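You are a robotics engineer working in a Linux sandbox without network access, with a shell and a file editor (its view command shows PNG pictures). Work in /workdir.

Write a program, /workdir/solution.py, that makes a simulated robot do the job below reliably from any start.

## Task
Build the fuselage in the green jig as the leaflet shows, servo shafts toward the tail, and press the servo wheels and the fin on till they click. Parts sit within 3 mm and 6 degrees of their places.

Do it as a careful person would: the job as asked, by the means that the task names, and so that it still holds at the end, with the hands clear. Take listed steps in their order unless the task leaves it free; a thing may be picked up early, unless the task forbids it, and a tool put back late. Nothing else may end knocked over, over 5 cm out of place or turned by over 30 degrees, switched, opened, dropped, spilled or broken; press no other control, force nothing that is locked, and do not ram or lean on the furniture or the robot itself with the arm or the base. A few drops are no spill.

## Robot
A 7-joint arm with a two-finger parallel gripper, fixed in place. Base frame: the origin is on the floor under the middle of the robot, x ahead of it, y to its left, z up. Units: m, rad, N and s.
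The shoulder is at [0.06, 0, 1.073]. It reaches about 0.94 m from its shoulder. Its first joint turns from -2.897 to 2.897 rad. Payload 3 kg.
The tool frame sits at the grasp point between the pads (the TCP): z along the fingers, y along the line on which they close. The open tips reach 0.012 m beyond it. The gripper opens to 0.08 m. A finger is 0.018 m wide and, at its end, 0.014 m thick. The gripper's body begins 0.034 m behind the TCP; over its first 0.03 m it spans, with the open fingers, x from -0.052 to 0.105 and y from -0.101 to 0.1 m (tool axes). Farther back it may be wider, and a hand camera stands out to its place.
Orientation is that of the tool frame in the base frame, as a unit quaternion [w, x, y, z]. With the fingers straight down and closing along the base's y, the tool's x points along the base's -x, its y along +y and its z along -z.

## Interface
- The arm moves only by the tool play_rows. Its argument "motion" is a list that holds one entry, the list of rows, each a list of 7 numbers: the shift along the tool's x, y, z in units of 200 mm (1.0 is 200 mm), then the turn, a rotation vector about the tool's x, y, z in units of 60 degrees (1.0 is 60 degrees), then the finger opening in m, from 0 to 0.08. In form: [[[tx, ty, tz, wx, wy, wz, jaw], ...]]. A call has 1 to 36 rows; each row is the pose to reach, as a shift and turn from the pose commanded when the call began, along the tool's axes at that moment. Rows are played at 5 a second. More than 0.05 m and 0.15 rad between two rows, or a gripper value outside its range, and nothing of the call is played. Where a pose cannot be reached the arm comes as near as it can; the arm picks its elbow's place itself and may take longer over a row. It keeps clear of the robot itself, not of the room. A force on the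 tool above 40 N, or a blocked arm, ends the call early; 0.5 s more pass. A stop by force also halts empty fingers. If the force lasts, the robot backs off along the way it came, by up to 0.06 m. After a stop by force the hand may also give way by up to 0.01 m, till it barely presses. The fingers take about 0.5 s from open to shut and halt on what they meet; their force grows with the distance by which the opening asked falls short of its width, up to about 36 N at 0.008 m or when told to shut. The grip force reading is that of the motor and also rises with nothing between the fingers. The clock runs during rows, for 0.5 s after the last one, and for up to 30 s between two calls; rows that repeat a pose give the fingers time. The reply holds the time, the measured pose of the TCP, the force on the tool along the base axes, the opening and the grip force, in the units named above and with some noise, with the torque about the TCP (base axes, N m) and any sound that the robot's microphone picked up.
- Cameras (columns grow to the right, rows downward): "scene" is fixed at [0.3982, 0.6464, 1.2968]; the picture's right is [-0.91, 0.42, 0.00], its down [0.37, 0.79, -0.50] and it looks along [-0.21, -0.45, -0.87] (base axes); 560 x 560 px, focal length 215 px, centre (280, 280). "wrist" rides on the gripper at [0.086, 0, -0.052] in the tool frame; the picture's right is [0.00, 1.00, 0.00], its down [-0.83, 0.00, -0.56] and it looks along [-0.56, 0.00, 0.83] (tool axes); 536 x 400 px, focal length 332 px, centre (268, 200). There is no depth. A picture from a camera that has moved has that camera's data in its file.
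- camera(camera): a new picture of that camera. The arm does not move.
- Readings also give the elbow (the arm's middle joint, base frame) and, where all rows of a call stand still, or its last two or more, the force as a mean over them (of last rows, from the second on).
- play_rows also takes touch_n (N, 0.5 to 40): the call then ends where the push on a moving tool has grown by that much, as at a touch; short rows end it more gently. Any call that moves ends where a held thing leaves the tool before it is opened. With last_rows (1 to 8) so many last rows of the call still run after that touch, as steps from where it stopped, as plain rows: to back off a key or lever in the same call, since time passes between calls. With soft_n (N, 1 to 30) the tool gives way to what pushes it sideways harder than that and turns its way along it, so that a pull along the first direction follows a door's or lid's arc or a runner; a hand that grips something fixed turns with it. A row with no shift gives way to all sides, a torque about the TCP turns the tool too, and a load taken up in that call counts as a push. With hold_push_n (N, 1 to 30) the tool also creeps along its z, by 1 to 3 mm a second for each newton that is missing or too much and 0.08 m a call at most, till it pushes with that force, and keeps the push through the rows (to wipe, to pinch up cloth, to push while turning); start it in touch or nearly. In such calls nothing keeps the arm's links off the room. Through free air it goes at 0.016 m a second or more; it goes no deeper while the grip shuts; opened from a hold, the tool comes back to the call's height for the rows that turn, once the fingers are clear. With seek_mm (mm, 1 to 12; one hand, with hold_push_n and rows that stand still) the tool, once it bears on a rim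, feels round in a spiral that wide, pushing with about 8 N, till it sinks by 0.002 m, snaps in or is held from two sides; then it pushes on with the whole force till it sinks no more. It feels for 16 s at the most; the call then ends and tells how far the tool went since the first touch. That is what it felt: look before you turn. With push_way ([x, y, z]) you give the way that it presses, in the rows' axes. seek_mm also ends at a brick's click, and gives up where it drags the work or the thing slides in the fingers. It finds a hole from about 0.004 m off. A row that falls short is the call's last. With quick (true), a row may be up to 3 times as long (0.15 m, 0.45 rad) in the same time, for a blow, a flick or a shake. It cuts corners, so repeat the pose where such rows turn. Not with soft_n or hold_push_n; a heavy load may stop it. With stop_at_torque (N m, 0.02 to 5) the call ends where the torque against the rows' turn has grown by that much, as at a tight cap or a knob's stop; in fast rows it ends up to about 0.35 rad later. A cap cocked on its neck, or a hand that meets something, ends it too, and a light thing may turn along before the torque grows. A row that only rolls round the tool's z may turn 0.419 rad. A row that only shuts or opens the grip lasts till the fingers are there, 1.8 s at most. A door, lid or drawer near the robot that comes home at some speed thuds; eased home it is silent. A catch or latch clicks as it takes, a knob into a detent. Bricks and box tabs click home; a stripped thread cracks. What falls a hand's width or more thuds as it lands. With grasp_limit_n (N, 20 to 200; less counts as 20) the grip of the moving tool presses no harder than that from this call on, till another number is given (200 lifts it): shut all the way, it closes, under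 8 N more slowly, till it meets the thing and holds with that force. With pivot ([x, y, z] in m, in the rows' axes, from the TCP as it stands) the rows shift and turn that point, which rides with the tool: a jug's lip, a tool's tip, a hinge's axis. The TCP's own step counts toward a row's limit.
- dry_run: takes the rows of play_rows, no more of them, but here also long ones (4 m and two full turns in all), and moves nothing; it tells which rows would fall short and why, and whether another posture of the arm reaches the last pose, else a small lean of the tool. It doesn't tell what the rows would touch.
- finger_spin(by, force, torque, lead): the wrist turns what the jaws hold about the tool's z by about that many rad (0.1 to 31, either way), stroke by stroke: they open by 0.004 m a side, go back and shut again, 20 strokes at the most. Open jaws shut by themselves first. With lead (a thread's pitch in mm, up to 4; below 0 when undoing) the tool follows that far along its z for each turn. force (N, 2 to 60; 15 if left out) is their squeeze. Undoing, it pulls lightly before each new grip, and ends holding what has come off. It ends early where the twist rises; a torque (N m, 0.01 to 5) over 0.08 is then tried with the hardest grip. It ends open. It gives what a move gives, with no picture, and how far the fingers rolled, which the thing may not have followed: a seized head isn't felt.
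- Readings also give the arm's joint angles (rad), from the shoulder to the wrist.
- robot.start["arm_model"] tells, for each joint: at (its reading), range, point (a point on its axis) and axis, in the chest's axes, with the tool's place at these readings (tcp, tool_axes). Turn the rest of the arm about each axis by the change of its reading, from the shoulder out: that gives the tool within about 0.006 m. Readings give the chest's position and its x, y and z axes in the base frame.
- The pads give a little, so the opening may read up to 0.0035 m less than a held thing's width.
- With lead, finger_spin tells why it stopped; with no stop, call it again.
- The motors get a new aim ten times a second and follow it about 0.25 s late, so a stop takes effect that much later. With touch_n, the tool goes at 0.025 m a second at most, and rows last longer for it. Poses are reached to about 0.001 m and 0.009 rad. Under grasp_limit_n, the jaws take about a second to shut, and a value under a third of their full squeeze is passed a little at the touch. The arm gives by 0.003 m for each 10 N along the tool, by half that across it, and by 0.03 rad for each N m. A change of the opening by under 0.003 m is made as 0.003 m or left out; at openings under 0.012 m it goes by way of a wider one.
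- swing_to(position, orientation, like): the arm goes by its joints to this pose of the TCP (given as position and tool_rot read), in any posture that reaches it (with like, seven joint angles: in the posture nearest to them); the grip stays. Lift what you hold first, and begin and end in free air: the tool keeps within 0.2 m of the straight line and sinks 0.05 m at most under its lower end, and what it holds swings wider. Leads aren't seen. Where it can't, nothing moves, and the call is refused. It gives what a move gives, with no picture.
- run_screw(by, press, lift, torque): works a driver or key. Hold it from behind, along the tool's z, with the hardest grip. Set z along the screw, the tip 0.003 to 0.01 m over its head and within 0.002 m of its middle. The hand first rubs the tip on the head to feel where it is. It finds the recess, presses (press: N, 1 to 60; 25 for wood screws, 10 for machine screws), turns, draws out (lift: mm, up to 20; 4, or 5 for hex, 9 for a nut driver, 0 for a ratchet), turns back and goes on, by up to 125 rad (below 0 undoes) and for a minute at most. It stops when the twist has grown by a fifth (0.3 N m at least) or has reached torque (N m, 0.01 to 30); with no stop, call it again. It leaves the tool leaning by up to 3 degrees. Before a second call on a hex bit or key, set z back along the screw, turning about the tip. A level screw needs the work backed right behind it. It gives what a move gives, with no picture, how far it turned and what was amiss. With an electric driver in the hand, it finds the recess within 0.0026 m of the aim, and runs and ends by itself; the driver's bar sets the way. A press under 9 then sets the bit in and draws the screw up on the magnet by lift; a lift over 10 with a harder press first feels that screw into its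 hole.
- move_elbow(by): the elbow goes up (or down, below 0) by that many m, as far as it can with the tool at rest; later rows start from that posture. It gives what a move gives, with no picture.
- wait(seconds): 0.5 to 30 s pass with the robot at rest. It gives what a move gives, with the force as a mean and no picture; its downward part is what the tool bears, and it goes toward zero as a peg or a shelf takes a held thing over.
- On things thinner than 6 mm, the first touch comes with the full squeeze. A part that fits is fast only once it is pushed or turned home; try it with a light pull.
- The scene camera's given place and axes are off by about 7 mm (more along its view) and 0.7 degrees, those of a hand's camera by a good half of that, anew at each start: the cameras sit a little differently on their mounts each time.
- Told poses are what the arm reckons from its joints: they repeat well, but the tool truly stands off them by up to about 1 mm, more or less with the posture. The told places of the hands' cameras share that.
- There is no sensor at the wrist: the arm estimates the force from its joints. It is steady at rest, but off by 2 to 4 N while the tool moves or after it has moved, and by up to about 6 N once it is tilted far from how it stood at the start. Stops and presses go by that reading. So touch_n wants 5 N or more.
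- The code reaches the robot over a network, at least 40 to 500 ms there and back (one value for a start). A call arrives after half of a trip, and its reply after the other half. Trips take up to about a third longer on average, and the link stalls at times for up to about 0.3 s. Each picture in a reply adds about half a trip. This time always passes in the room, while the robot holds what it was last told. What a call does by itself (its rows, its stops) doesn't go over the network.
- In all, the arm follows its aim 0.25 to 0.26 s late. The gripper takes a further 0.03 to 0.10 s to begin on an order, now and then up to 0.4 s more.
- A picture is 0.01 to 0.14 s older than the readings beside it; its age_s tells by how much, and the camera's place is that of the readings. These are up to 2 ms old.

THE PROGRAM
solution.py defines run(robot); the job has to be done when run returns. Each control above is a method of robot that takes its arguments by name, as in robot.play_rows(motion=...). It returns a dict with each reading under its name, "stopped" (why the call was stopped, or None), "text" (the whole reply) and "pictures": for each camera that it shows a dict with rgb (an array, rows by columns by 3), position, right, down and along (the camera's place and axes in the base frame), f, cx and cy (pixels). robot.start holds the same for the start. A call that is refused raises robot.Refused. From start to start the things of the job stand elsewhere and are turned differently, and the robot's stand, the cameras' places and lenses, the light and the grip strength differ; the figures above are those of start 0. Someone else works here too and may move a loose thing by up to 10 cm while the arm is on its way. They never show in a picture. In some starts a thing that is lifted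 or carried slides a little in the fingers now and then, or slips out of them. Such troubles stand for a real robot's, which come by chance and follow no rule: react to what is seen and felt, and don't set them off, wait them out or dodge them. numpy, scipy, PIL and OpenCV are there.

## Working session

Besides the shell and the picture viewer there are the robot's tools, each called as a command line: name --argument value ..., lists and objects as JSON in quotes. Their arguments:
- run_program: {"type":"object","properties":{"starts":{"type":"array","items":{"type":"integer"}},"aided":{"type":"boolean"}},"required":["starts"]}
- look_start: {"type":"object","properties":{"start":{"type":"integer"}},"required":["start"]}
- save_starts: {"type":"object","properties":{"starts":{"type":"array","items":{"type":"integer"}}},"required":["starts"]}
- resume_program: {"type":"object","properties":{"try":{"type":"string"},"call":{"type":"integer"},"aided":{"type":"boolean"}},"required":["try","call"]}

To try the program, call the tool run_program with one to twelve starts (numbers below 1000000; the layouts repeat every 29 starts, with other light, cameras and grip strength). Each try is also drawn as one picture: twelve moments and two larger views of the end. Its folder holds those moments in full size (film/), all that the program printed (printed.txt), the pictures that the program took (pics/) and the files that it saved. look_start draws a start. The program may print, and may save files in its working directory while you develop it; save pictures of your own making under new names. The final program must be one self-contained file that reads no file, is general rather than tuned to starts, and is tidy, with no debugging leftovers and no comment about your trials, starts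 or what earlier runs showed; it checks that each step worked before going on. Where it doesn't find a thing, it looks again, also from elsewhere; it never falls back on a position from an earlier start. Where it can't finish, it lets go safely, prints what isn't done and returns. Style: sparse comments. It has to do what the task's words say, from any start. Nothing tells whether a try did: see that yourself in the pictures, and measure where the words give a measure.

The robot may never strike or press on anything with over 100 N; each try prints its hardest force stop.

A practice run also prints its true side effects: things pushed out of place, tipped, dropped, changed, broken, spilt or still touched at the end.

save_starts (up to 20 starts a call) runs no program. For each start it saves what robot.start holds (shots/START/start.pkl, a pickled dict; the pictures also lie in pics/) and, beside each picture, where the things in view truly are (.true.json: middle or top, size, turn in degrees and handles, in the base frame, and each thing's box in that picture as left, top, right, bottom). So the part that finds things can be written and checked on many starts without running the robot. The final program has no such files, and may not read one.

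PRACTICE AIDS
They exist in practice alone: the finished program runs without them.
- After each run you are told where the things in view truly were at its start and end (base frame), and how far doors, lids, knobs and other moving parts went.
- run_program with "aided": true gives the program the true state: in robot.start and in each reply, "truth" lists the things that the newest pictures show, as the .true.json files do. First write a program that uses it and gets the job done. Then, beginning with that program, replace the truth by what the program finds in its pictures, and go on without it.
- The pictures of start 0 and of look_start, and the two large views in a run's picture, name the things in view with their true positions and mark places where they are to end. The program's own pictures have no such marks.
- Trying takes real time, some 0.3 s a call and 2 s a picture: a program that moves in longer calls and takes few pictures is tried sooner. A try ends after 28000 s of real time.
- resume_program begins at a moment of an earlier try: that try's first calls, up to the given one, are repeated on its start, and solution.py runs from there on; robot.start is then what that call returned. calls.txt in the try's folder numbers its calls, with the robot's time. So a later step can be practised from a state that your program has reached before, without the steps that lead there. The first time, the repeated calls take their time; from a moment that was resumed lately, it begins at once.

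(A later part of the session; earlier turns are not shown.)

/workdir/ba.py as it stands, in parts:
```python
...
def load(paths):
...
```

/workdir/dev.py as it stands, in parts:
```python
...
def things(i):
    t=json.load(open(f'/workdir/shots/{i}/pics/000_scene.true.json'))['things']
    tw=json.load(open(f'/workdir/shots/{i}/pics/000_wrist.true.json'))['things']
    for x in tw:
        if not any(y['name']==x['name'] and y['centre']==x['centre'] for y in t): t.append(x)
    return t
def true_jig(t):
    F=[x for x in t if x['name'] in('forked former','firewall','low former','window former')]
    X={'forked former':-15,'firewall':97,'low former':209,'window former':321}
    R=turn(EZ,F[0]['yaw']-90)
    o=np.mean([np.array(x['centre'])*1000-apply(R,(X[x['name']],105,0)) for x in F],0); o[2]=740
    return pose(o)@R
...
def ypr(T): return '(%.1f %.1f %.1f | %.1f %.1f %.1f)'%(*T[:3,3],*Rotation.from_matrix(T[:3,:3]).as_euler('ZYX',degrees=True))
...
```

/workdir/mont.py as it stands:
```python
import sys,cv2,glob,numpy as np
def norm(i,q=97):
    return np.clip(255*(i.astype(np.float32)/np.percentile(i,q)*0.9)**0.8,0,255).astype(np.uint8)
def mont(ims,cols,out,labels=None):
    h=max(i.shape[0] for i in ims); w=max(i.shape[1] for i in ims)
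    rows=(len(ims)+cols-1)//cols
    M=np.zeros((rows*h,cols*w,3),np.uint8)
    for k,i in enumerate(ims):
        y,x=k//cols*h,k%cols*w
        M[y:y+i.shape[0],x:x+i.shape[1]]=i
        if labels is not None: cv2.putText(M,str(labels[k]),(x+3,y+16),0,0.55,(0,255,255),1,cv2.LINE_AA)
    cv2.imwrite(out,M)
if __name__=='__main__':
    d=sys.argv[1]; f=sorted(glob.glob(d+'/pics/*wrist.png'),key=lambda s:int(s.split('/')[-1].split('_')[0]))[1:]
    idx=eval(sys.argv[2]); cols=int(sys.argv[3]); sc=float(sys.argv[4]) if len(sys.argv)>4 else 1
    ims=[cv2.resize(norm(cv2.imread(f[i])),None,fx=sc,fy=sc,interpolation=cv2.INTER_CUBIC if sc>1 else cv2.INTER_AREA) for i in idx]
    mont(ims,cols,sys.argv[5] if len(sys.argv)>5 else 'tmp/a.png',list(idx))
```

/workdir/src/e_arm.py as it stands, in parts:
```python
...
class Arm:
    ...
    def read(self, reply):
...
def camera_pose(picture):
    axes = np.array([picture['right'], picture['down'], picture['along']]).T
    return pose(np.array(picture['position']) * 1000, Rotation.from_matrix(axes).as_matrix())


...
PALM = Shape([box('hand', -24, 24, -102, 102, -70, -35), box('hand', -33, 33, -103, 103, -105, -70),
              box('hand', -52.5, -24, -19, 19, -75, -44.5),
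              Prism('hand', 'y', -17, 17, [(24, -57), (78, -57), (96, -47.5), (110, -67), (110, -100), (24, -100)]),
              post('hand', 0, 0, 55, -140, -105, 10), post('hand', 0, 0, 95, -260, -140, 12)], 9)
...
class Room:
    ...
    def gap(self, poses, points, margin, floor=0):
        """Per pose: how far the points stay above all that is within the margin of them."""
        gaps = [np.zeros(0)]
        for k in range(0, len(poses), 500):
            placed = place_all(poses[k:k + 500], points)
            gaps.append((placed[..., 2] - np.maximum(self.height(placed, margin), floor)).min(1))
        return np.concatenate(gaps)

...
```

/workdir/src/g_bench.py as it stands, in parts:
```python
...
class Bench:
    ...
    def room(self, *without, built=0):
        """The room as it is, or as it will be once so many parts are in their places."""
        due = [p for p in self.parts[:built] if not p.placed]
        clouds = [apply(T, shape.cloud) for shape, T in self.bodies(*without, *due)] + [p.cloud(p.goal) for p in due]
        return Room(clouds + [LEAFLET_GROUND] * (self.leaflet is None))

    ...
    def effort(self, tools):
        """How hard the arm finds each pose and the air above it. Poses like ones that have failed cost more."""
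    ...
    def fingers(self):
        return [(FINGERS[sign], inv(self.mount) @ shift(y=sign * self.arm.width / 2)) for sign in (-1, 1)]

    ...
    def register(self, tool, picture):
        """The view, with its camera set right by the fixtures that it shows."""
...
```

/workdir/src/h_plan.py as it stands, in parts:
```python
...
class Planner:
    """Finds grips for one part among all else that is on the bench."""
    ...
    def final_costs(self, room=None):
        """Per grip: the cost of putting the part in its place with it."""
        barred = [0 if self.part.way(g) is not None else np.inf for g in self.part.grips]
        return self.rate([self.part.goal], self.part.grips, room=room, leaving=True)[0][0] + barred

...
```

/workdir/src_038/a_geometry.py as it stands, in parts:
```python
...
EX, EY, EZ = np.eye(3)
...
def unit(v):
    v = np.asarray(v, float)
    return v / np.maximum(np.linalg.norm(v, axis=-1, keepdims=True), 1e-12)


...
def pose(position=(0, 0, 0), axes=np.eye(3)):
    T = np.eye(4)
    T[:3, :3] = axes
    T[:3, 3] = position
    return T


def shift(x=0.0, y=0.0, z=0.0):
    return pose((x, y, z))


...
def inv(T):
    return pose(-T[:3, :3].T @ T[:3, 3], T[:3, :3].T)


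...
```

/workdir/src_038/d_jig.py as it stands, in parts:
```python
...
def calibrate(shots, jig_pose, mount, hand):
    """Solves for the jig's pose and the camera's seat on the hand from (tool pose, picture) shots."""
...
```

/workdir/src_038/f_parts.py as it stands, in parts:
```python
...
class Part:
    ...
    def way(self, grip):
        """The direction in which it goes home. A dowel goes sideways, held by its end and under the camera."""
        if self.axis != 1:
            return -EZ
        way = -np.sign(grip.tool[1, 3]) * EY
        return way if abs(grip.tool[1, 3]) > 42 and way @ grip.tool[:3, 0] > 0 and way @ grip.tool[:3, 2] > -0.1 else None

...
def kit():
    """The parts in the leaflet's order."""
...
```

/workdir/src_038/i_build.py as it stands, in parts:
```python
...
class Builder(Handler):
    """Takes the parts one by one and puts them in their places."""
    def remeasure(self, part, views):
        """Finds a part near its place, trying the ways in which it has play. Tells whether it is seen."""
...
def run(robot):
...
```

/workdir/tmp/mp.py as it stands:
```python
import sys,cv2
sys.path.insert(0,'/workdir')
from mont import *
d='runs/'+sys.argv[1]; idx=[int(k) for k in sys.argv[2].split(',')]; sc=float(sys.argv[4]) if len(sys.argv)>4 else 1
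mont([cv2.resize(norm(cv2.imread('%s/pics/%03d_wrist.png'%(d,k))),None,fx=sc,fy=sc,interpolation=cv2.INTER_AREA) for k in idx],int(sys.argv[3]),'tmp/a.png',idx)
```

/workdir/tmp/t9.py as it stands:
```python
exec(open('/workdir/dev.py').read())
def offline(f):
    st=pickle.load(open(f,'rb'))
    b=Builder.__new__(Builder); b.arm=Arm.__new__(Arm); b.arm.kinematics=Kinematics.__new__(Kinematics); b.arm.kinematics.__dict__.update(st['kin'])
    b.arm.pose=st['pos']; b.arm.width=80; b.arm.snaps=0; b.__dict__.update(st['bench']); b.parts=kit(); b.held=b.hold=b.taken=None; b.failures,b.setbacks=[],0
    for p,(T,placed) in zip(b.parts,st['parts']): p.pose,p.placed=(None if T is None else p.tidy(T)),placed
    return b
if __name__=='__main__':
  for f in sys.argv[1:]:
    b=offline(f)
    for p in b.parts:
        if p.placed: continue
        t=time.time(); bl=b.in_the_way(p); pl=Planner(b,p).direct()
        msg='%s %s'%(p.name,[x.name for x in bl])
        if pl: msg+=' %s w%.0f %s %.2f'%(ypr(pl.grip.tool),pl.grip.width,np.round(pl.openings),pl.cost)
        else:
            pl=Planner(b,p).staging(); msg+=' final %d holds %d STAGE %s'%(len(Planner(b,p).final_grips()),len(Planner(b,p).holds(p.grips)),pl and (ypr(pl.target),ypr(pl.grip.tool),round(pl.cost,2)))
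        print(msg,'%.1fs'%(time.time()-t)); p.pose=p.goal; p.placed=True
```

```bash
cd /workdir && cp final_038.py solution.py; grep -v drift runs/040_start238/log.txt | grep -E "calib|servo |plan|pre-grasp|down|gripped|TROUBLE|!!" | grep -v "wheel\|plate" | cut -c1-170
```

```text
40 calibrated 0.68 [-0.8 -2.5 -8.5|0.2 -0.0 0.4]
40 find tailplane (400.4 -208.5 14.2|90.5 0.8 -0.0) 0.81 0.43 0.98 11
40 find servo (634.5 32.5 20.0|-174.0 -0.0 -0.2) 0.51 0.58 0.74 11
40 find servo (381.0 64.0 15.9|-91.1 -0.0 0.1) 0.58 0.52 0.79 11
48 find servo (634.5 32.5 20.1|-174.1 0.0 -0.2) 0.56 0.71 0.85 2
48 plan (634.5 32.5 20.1|-174.1 0.0 -0.2) (0.0 0.0 14.7|90.0 0.0 180.0) 22.80 36.80 0.83 0.83
53 pre-grasp 0.54 0.75 [0.1 -0.2 -0.1|-0.1 -0.0 -0.4]
55 down False False 35.34 [-0.9, 1.3, 1.1] [0.2 -0.3 0.5|-0.2 0.0 0.1]
57 gripped 27.10 22.80 [-0.5, 1.6, 3.7] [0.4 -0.2 0.7|-0.0 -0.0 0.1]
58 TROUBLE the grip on the servo failed
68 find servo (635.1 32.7 20.1|-174.2 -0.0 -0.0) 0.54 0.55 0.77 2
68 plan (635.1 32.7 20.1|-174.2 -0.0 -0.0) (0.0 3.8 15.3|90.0 20.0 180.0) 22.80 36.80 1.68 2.01
74 pre-grasp 0.56 0.59 [-0.0 -0.4 -0.1|-0.8 0.1 -0.2]
76 down False False 35.56 [-1.1, 0.2, 0.1] [0.3 0.2 -0.0|-0.0 0.1 0.2]
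78 gripped 30.70 22.80 [-1.7, 0.9, 0.5] [0.2 0.1 0.0|-0.2 0.1 -0.2]
79 TROUBLE the grip on the servo failed
88 find servo (635.1 32.7 20.1|-174.5 0.0 -0.0) 0.52 0.68 0.79 2
88 plan (635.1 32.7 20.1|-174.5 0.0 -0.0) (0.0 0.0 14.7|90.0 0.0 180.0) 22.80 36.80 2.28 2.28
93 pre-grasp 0.54 0.74 [-0.0 -0.1 -0.1|-0.5 0.1 -0.4]
95 down False False 34.92 [-0.5, 0.9, 0.6] [-0.0 0.3 0.0|0.1 -0.1 0.2]
97 gripped 26.70 22.80 [-2.0, 1.7, 1.3] [0.2 0.3 0.3|-0.0 -0.1 -0.3]
98 TROUBLE the grip on the servo failed
```

```bash
cd /workdir; L=$(ls runs/039_start232/pics | grep wrist.png | sort -n | sed 's/_.*//' | awk '$1>640 && $1<1010' | tr '\n' ',' | sed 's/,$//'); python3 tmp/mp.py 039_start232 $L 10 0.3
```

```text
(no output)
```

View /workdir/tmp/a.png

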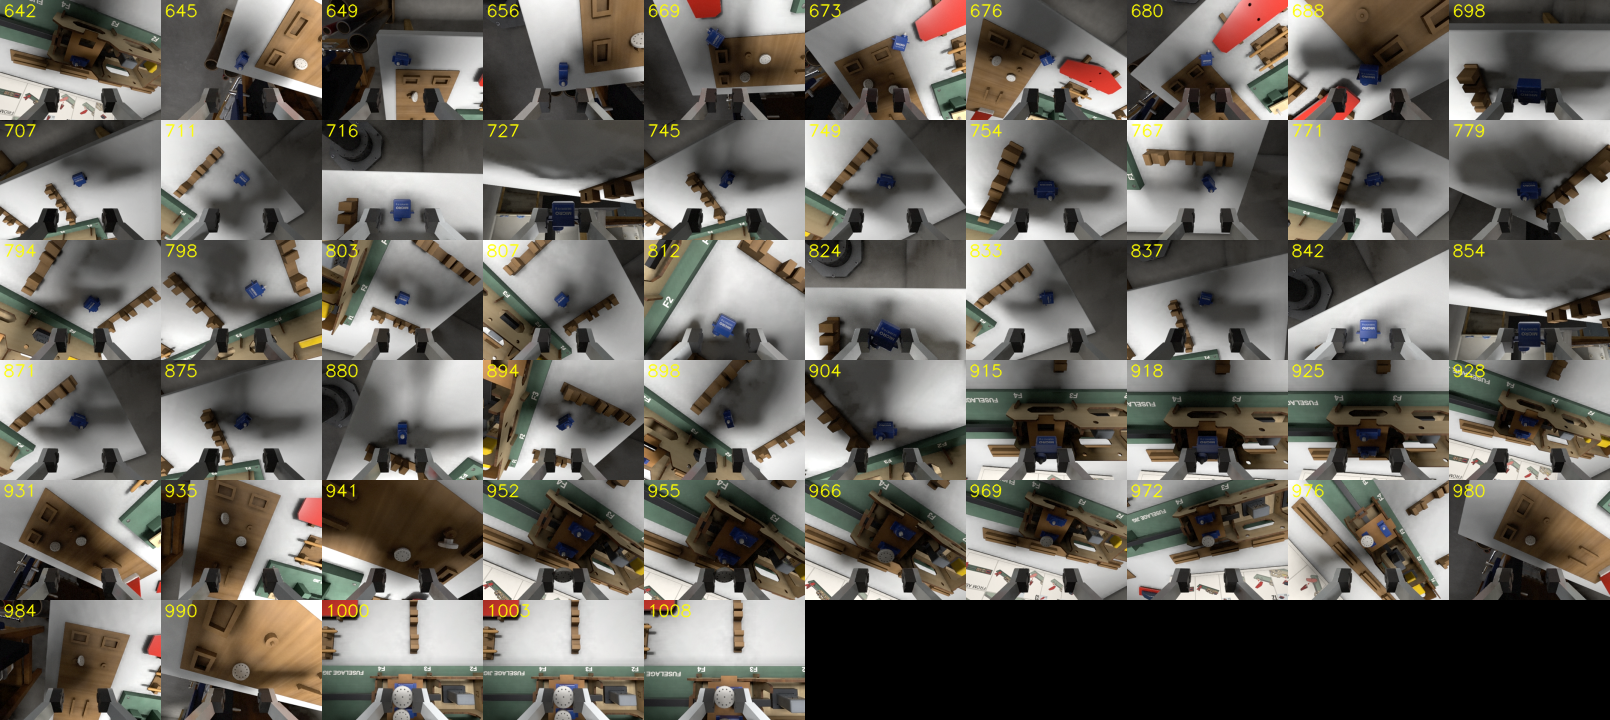

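```bash
cd /workdir && python3 - <<'E'
import glob,os,json
import numpy as np
d='runs/039_start232'
pics=sorted(int(os.path.basename(f).split('_')[0]) for f in glob.glob(d+'/pics/*_wrist.json'))[1:]
calls=[l.split() for l in open(d+'/calls.txt') if l[0].isdigit()]
cams=[i for i,c in enumerate(calls) if c[3]=='camera']
print(len(pics),len(cams))
m=dict(zip(pics,cams))
for p in (656,754,779,880,904):
    i=m[p]; print(p,calls[i][0],' '.join('%s:%.1f'%(c[3][:4],float(c[1])-float(b[1])) for b,c in zip(calls[i:i+13],calls[i+1:i+14])))
E
python3 tmp/mp.py 039_start232 656,754,767,779,880,904 3 0.8
```

```text
238 239
656 599 play:2.6 swin:1.9 swin:1.8 play:3.0 wait:1.2 came:0.2 play:1.4 play:2.5 play:1.5 wait:1.1 play:1.7 dry_:0.4 play:5.2
754 695 play:2.6 swin:1.2 play:3.1 wait:1.1 came:0.2 play:1.4 play:2.6 play:1.6 wait:1.1 play:1.7 dry_:0.4 play:1.7 play:1.4
779 717 play:2.7 swin:2.0 swin:2.1 swin:1.9 swin:2.0 play:3.1 wait:1.2 came:0.2 play:1.3 play:2.5 play:1.5 wait:1.1 play:1.7
880 818 play:2.8 swin:1.6 play:3.1 wait:1.1 came:0.2 play:1.4 play:2.6 play:1.5 wait:1.2 play:1.7 dry_:0.3 play:9.2 play:1.5
904 841 play:2.4 swin:1.8 swin:1.7 play:3.1 wait:1.2 came:0.1 play:1.4 play:2.4 play:1.5 wait:1.2 play:1.7 dry_:0.3 play:7.5
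```

View /workdir/tmp/a.png

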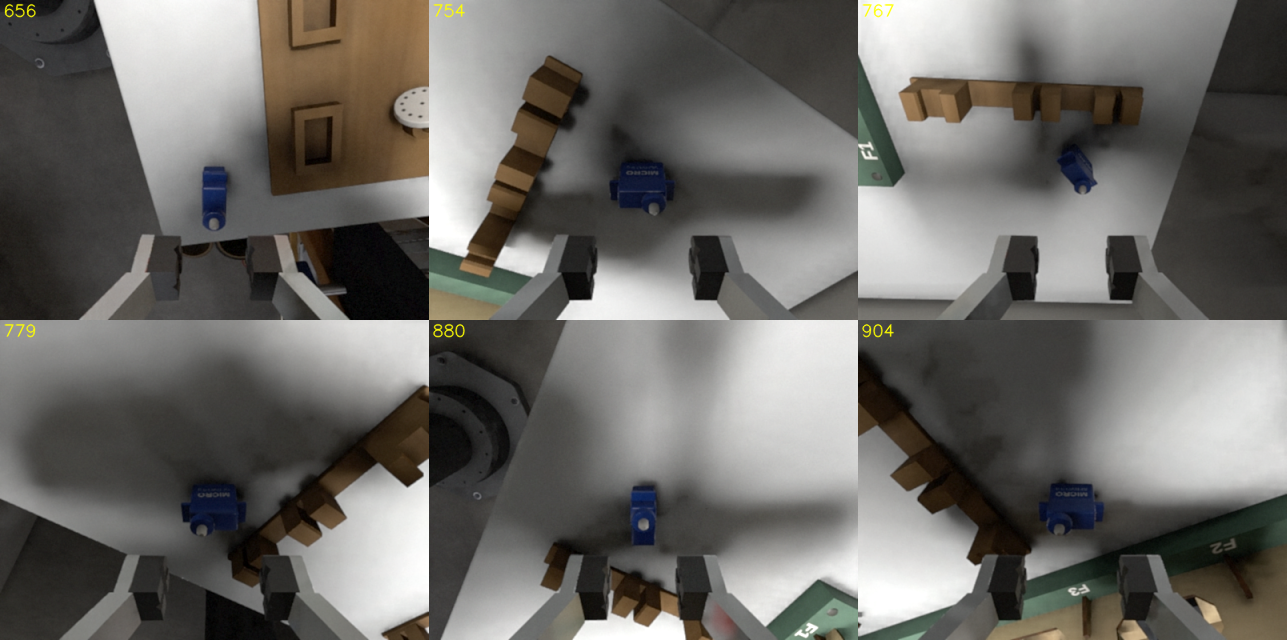

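```bash
cd /workdir && cat > tmp/off.py <<'E'
"""offline review of a final-build run"""
exec(open('/workdir/dev.py').read())
import json
def load_pics(run):
    d='/workdir/runs/'+run+'/pics/'; out=[]
    for f in sorted(glob.glob(d+'*_wrist.json'),key=lambda f:int(os.path.basename(f).split('_')[0])):
        j=json.load(open(f)); j=j.get('camera',j) if isinstance(j.get('camera'),dict) else j
        j['rgb']=cv2.imread(f[:-4]+'png')[...,::-1].copy(); j['n']=int(os.path.basename(f).split('_')[0]); out.append(j)
    return out
def offline(run):
    P=load_pics(run); b=Builder.__new__(Builder); b.parts=kit(); b.held=None; b.leaflet=None; b.drift=np.eye(4)
    b.mount=m0=pose((86,0,-52),np.array([EY,unit((-0.83,0,-0.56)),unit((-0.56,0,0.83))]).T)
    class A: width=80
    b.arm=A
    shots=[(camera_pose(p)@inv(m0),p) for p in P]
    b.jig,b.mount,score=calibrate(shots[1:12],true_jig(things(int(run.split('start')[1])%29)),m0,b.fingers())
    for p in b.parts: p.pose,p.placed=p.goal,True
    return b,shots
E
cat > tmp/o1.py <<'E'
exec(open('/workdir/tmp/off.py').read())
b,shots=offline(sys.argv[1]); b.arm.width=18
log=lambda *a: print(*map(_fmt,a)) if a[0]=='check' else None
for r in (3,2,1,0):
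    views=[b.register(*s) for s in shots[len(shots)-6*r-6:len(shots)-6*r]]
    for k in (0,1): b.remeasure(b.parts[k],views)
print([s[1]['n'] for s in shots[-6:]])
E
python3 tmp/o1.py 039_start234 2>&1 | tail -12
```

```text
check battery 0.37 -0.53 [-0.4 1.3 -0.7|0.4 0.7 -0.8]
check receiver 0.46 0.56 [0.6 3.4 -0.5|9.0 0.1 0.5]
check battery 0.39 -0.46 [-0.4 1.3 -0.7|0.2 0.7 -0.8]
check receiver 0.46 0.58 [0.8 2.8 -0.7|7.1 -0.3 0.6]
check battery 0.34 -0.51 [-0.6 1.1 -0.7|0.3 0.8 -0.9]
check receiver 0.45 0.58 [0.7 2.3 -0.8|5.4 0.1 0.7]
check battery 0.39 -0.43 [-0.6 1.1 -0.7|0.4 0.7 -0.8]
check receiver 0.47 0.56 [0.6 3.5 -0.4|9.6 0.3 0.4]
[1410, 1414, 1418, 1421, 1425, 1428]
```

```bash
cd /workdir && sed -n 1,200p dev.py | grep -n "^def \|^class " ; sed -n 1,40p sim.py | cut -c1-200
```

```text
5:def things(i):
11:def true_jig(t):
17:def draw(view,bodies,s=3,crop=None,others=(),col=(0,255,0)):
29:def ypr(T): return '(%.1f %.1f %.1f | %.1f %.1f %.1f)'%(*T[:3,3],*Rotation.from_matrix(T[:3,:3]).as_euler('ZYX',degrees=True))
30:def hand_at(mount,jaw): return [(FINGERS[s],inv(mount)@shift(y=s*jaw/2)) for s in (-1,1)]
31:class Data:
41:def crop(view,p,mm=40,out=160):
44:def notes(run):
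50:def note_views(n):
53:def KIT():
56:def note_bodies(n,*without): return [(FIXTURES,np.eye(4))]+[(LEAFLET,n['leaflet'])]+[(p.shape,T) for i,(p,T) in enumerate(zip(KIT(),n['poses'])) if T is not None and i not in without]
57:def truths(run):
"""sim.py layouts... : offline run of the planner with a perfect arm and perfect sight"""
__name0__=__name__; __name__='x'
exec(open('/workdir/tmp/t9.py').read())
class Ref(Exception): pass
class FakeArm:
    def __init__(s,b):
        s.kinematics=b.arm.kinematics; s.pose=b.arm.pose; s.width=s.jaw=80; s.grip=0; s.snaps=0; s.stopped=None; s.force=np.zeros(3); s.b=b
        s.joints=s.kinematics.solve([s.pose])[0][0]; s.robot=type('R',(),{'Refused':Ref})
    def follow(s,path,pace=40,**o):
        s.pose=path[-1]; q,st=s.kinematics.solve([s.pose]); s.joints=q[0]
        if not np.isfinite(st[0]): OUT.append('   ! unreachable '+ypr(s.b.tool)+' q4 %.2f'%q[0,3])
        return True
    def play(s,poses,**o):
        if o.get('hold_push_n',0)>=20: s.snaps+=1
    def set_jaw(s,mm): s.jaw=s.width=mm if mm else s.grip
    aim=property(lambda s:s.pose)
    def rest(s,*a): pass
    def reaches(s,p): return True
    def swing(s,g,q): s.pose=g; s.joints=q
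class Seen:
    def __init__(s,shape,T,*a,**k): s.pose=T; s.edges=s.colours=s.quality=s.score=1; s.found=True
Sighting=Fit=Seen
def in_hand(part,tool,grasped,*a): return tool@grasped,False
class Scorer:
    def __init__(s,*a): pass
    def __call__(s,p): return -np.abs(np.arange(len(p))-len(p)//2)
def best_views(*a): return []
OUT=[]
def log(*a):
    if a[0] in('aside','drag','swung','TROUBLE','TROUBLE again','tour','no low way') or a[0]=='plan' and (VERB or a[-1]>6): OUT.append('   '+' '.join(map(_fmt,a)))
def checkpoint(*a): pass
def note(*a): pass
def print_(*a): pass
Fitting.push=lambda s,d,**k: s.arm.follow([s.bench.told(s.short_of(max(d,0)))])
class Sim(Builder):
    def look(s): return None
    def shoot(s): return None,None
    def register(s,*a): return None
    def clues(s,*a): return []
    def remeasure(s,*a): return True
```

```bash
cd /workdir && export OMP_NUM_THREADS=1 PYTHONWARNINGS=ignore; sed -n 41,80p sim.py | cut -c1-200; grep -n "^def " tmp/t9.py; cat > tmp/o2.py <<'E'
__name__='x'
exec(open('/workdir/tmp/t9.py').read())
b=load(sys.argv[1]) if 'load' in globals() else None
part=b.parts[14]; pl=Planner(b,part); c=pl.final_costs(); room=pl.room
print('leaflet',ypr(b.leaflet))
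for g,k in zip(part.grips,c):
    if np.isfinite(k):
        w=part.way(g); T=shift(*13*EZ-96*w)@part.goal@g.tool
        print(ypr(g.tool),'%.2f'%k,'gap15 %.0f gap4 %.0f'%(room.gap([T],PALM.cloud,15)[0],room.gap([T],PALM.cloud,4)[0]),'effort',b.effort(np.array([T,shift(z=60)@T,shift(z=150)@T])).round(2))
E
python3 tmp/o2.py runs/037_start203/state0733.pkl 2>&1 | tail -22
```

```text
    def find(s,part,*a,**k): part.prior=np.eye(6); return Seen(None,part.pose)
    def feel_down(s,goal,*a): s.glide(goal); return False
    def grasp(s,part,hold,views): s.arm.grip=hold.grip.width; super().grasp(part,hold,views)
    def set_down(s,plan):
        part=s.held; super().set_down(plan)
        part.pose=part.tidy(part.pose)
def make(f):
    b=offline(f); b.__class__=Sim; b.drift=np.eye(4); b.arm=FakeArm(b); return b
VERB=False
if __name0__=='__main__':
    import builtins,io,contextlib
    for n in sys.argv[1:]:
        if n=='-v': VERB=True; continue
        t=time.time(); b=make(n if '/' in n else f'lay/{n}.pkl'); OUT.clear()
        with contextlib.redirect_stdout(io.StringIO()):
            for p in b.parts:
                if not b.place(p): OUT.append('   FAILED '+p.name+' '+ypr(p.pose)); p.pose,p.placed=p.goal,True
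        print(n,'%.0fs'%(time.time()-t)); print('\n'.join(dict.fromkeys(OUT)),flush=True)
2:def offline(f):
Traceback (most recent call last):
  File "/workdir/tmp/o2.py", line 4, in <module>
    part=b.parts[14]; pl=Planner(b,part); c=pl.final_costs(); room=pl.room
         ^^^^^^^
AttributeError: 'NoneType' object has no attribute 'parts'
```

```bash
cd /workdir && export OMP_NUM_THREADS=1 PYTHONWARNINGS=ignore; sed -i 's/^b=load.*/b=offline(sys.argv[1])/' tmp/o2.py; python3 tmp/o2.py runs/037_start203/state0733.pkl 2>&1 | tail -22; (python3 sim.py 0 8 & python3 sim.py 25 17; wait) 2>&1 | cut -c1-170
```

```text
leaflet (206.5 207.0 0.0 | -8.5 0.0 -29.0)
(0.0 -46.2 1.0 | 90.0 -10.0 180.0) 0.52 gap15 86 gap4 97 effort [0.05 0.   0.  ]
(0.0 -46.5 3.0 | 90.0 -10.0 180.0) 0.52 gap15 91 gap4 99 effort [0.05 0.   0.  ]
(0.0 -46.3 0.9 | 90.0 -20.0 180.0) 1.26 gap15 91 gap4 96 effort [0.41 0.04 0.  ]
(0.0 -47.0 2.8 | 90.0 -20.0 180.0) 1.25 gap15 92 gap4 97 effort [0.41 0.02 0.  ]
(0.0 -44.5 3.0 | 90.0 -10.0 180.0) 0.72 gap15 86 gap4 98 effort [0.04 0.   0.  ]
(0.0 46.2 1.0 | -90.0 -10.0 180.0) 0.60 gap15 84 gap4 116 effort [inf inf inf]
(0.0 46.5 3.0 | -90.0 -10.0 180.0) 0.40 gap15 86 gap4 118 effort [inf inf inf]
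(0.0 -46.0 1.0 | 90.0 0.0 180.0) 0.41 gap15 52 gap4 66 effort [0. 0. 0.]
(0.0 -46.0 3.0 | 90.0 0.0 180.0) 0.41 gap15 54 gap4 68 effort [0. 0. 0.]
(0.0 -44.0 1.0 | 90.0 0.0 180.0) 0.61 gap15 52 gap4 66 effort [0. 0. 0.]
(0.0 -44.0 3.0 | 90.0 0.0 180.0) 0.61 gap15 54 gap4 68 effort [0. 0. 0.]
(0.0 44.0 1.0 | -90.0 0.0 180.0) 0.52 gap15 52 gap4 61 effort [0. 0. 0.]
(0.0 44.0 3.0 | -90.0 0.0 180.0) 0.52 gap15 54 gap4 63 effort [0. 0. 0.]
(0.0 46.0 1.0 | -90.0 0.0 180.0) 0.32 gap15 52 gap4 66 effort [0. 0. 0.]
(0.0 46.0 3.0 | -90.0 0.0 180.0) 0.32 gap15 54 gap4 68 effort [0. 0. 0.]
25 62s
   aside boom (415.0 220.0 8.0|-60.0 0.0 0.0) (-8.6 0.0 7.9|0.0 10.0 180.0) 10 24.00 24.00 False None 0.75 4.59
   no low way
   TROUBLE no free way for the arm 
   aside hatch (-50.0 -155.0 5.0|-120.0 0.0 0.0) (-8.4 0.0 22.0|0.0 -40.0 180.0) 36 50.00 50.00 True None 3.99 7.70
0 84s
   aside boom (-80.0 -50.0 8.0|-90.0 0.0 0.0) (-40.0 0.0 10.0|0.0 0.0 180.0) 10 24.00 24.00 False None 1.43 5.33
   aside battery (280.0 -110.0 11.0|150.0 0.0 90.0) (0.0 6.0 0.0|90.0 -90.0 0.0) 62.00 76.00 76.00 False None 1.16 10.67
   aside battery (280.0 -95.0 18.3|180.0 0.0 -15.0) (0.0 -15.6 9.0|90.0 -60.0 180.0) 62.00 76.00 76.00 False None 1.63 7.76
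   no low way
   TROUBLE no free way for the arm 
17 71s
   aside receiver (-95.0 175.0 21.9|-30.0 0.0 8.0) (0.0 11.5 9.6|90.0 50.0 180.0) 26.00 40.00 40.00 False None 1.96 7.49
   ! unreachable (-86.6 189.5 40.5 | 60.0 42.0 -180.0) q4 0.55
   plan low former (270.0 0.0 5.0|0.0 0.0 0.0) (13.4 0.0 44.7|180.0 -35.0 180.0) 58.40 72.40 72.40 False None 8.55 9.61
   no low way
   aside servo (-80.0 39.9 17.0|180.0 0.0 -15.0) (0.0 -10.4 -2.1|90.0 -65.0 180.0) 32 46.00 46.00 True None 6.52 13.13
   aside hatch (-50.0 205.0 5.0|-90.0 0.0 0.0) (13.3 0.0 19.5|180.0 20.0 180.0) 36 58.00 50.00 True None 3.96 6.81
8 80s
   aside battery (-80.0 -170.0 16.0|-90.0 0.0 0.0) (-17.4 0.0 20.7|180.0 40.0 180.0) 22.00 44.00 36.00 True None 5.04 9.14
   aside servo (129.7 -155.0 5.9|-90.0 0.0 90.0) (0.0 9.0 1.0|-90.0 90.0 0.0) 32 46.00 46.00 False None 2.34 13.48
   aside servo (-35.0 -215.1 17.0|0.0 0.0 15.0) (0.0 9.7 1.8|90.0 50.0 180.0) 32 46.00 46.00 False None 3.56 9.13
   no low way
   TROUBLE no free way for the arm 
```

```bash
cd /workdir && ls && wc -l src/*.py solution.py && cmp solution.py final_038.py && echo same && cat tmp/p.py
```

```text
__pycache__
ba.py
build.py
dev.py
ed.py
fin.py
final_032.py
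final_038.py
hist.py
lay
lg.sh
lib0.py
meas.py
mont.py
pfit.py
pics
runs
shots
show.py
sim.py
sm.py
solution.py
src
src_015
src_020
src_028
src_029
src_031
src_032
src_033
src_034
src_035
src_036
src_037
src_037b
src_038
start0
tmp
top.py
tr.py
   247 src/a_geometry.py
   121 src/b_models.py
   163 src/c_edges.py
   384 src/c_search.py
   100 src/d_jig.py
   230 src/e_arm.py
   216 src/f_parts.py
   345 src/g_bench.py
   380 src/h_plan.py
   578 src/i_build.py
    88 src/z_dev.py
  2719 solution.py
  5571 total
same
def dev_build(b):
    b.take_stock(b.find_jig())
    part = min(b.parts[10:12], key=lambda p: np.linalg.norm(p.pose[:2, 3] - (634, 33)))
    for k in range(3):
        views = b.inspect(part)
        plan = Planner(b, part).direct()
        log('plan', part.pose, plan.hold.grip.tool, plan.hold.grip.width, plan.hold.opening, plan.hold.cost, plan.cost)
        try:
            b.grasp(part, plan.hold, views)
            b.release(plan.hold.opening)
        except Trouble as t:
            log('TROUBLE', t); b.setbacks += 1; b.let_go()
    return True
```

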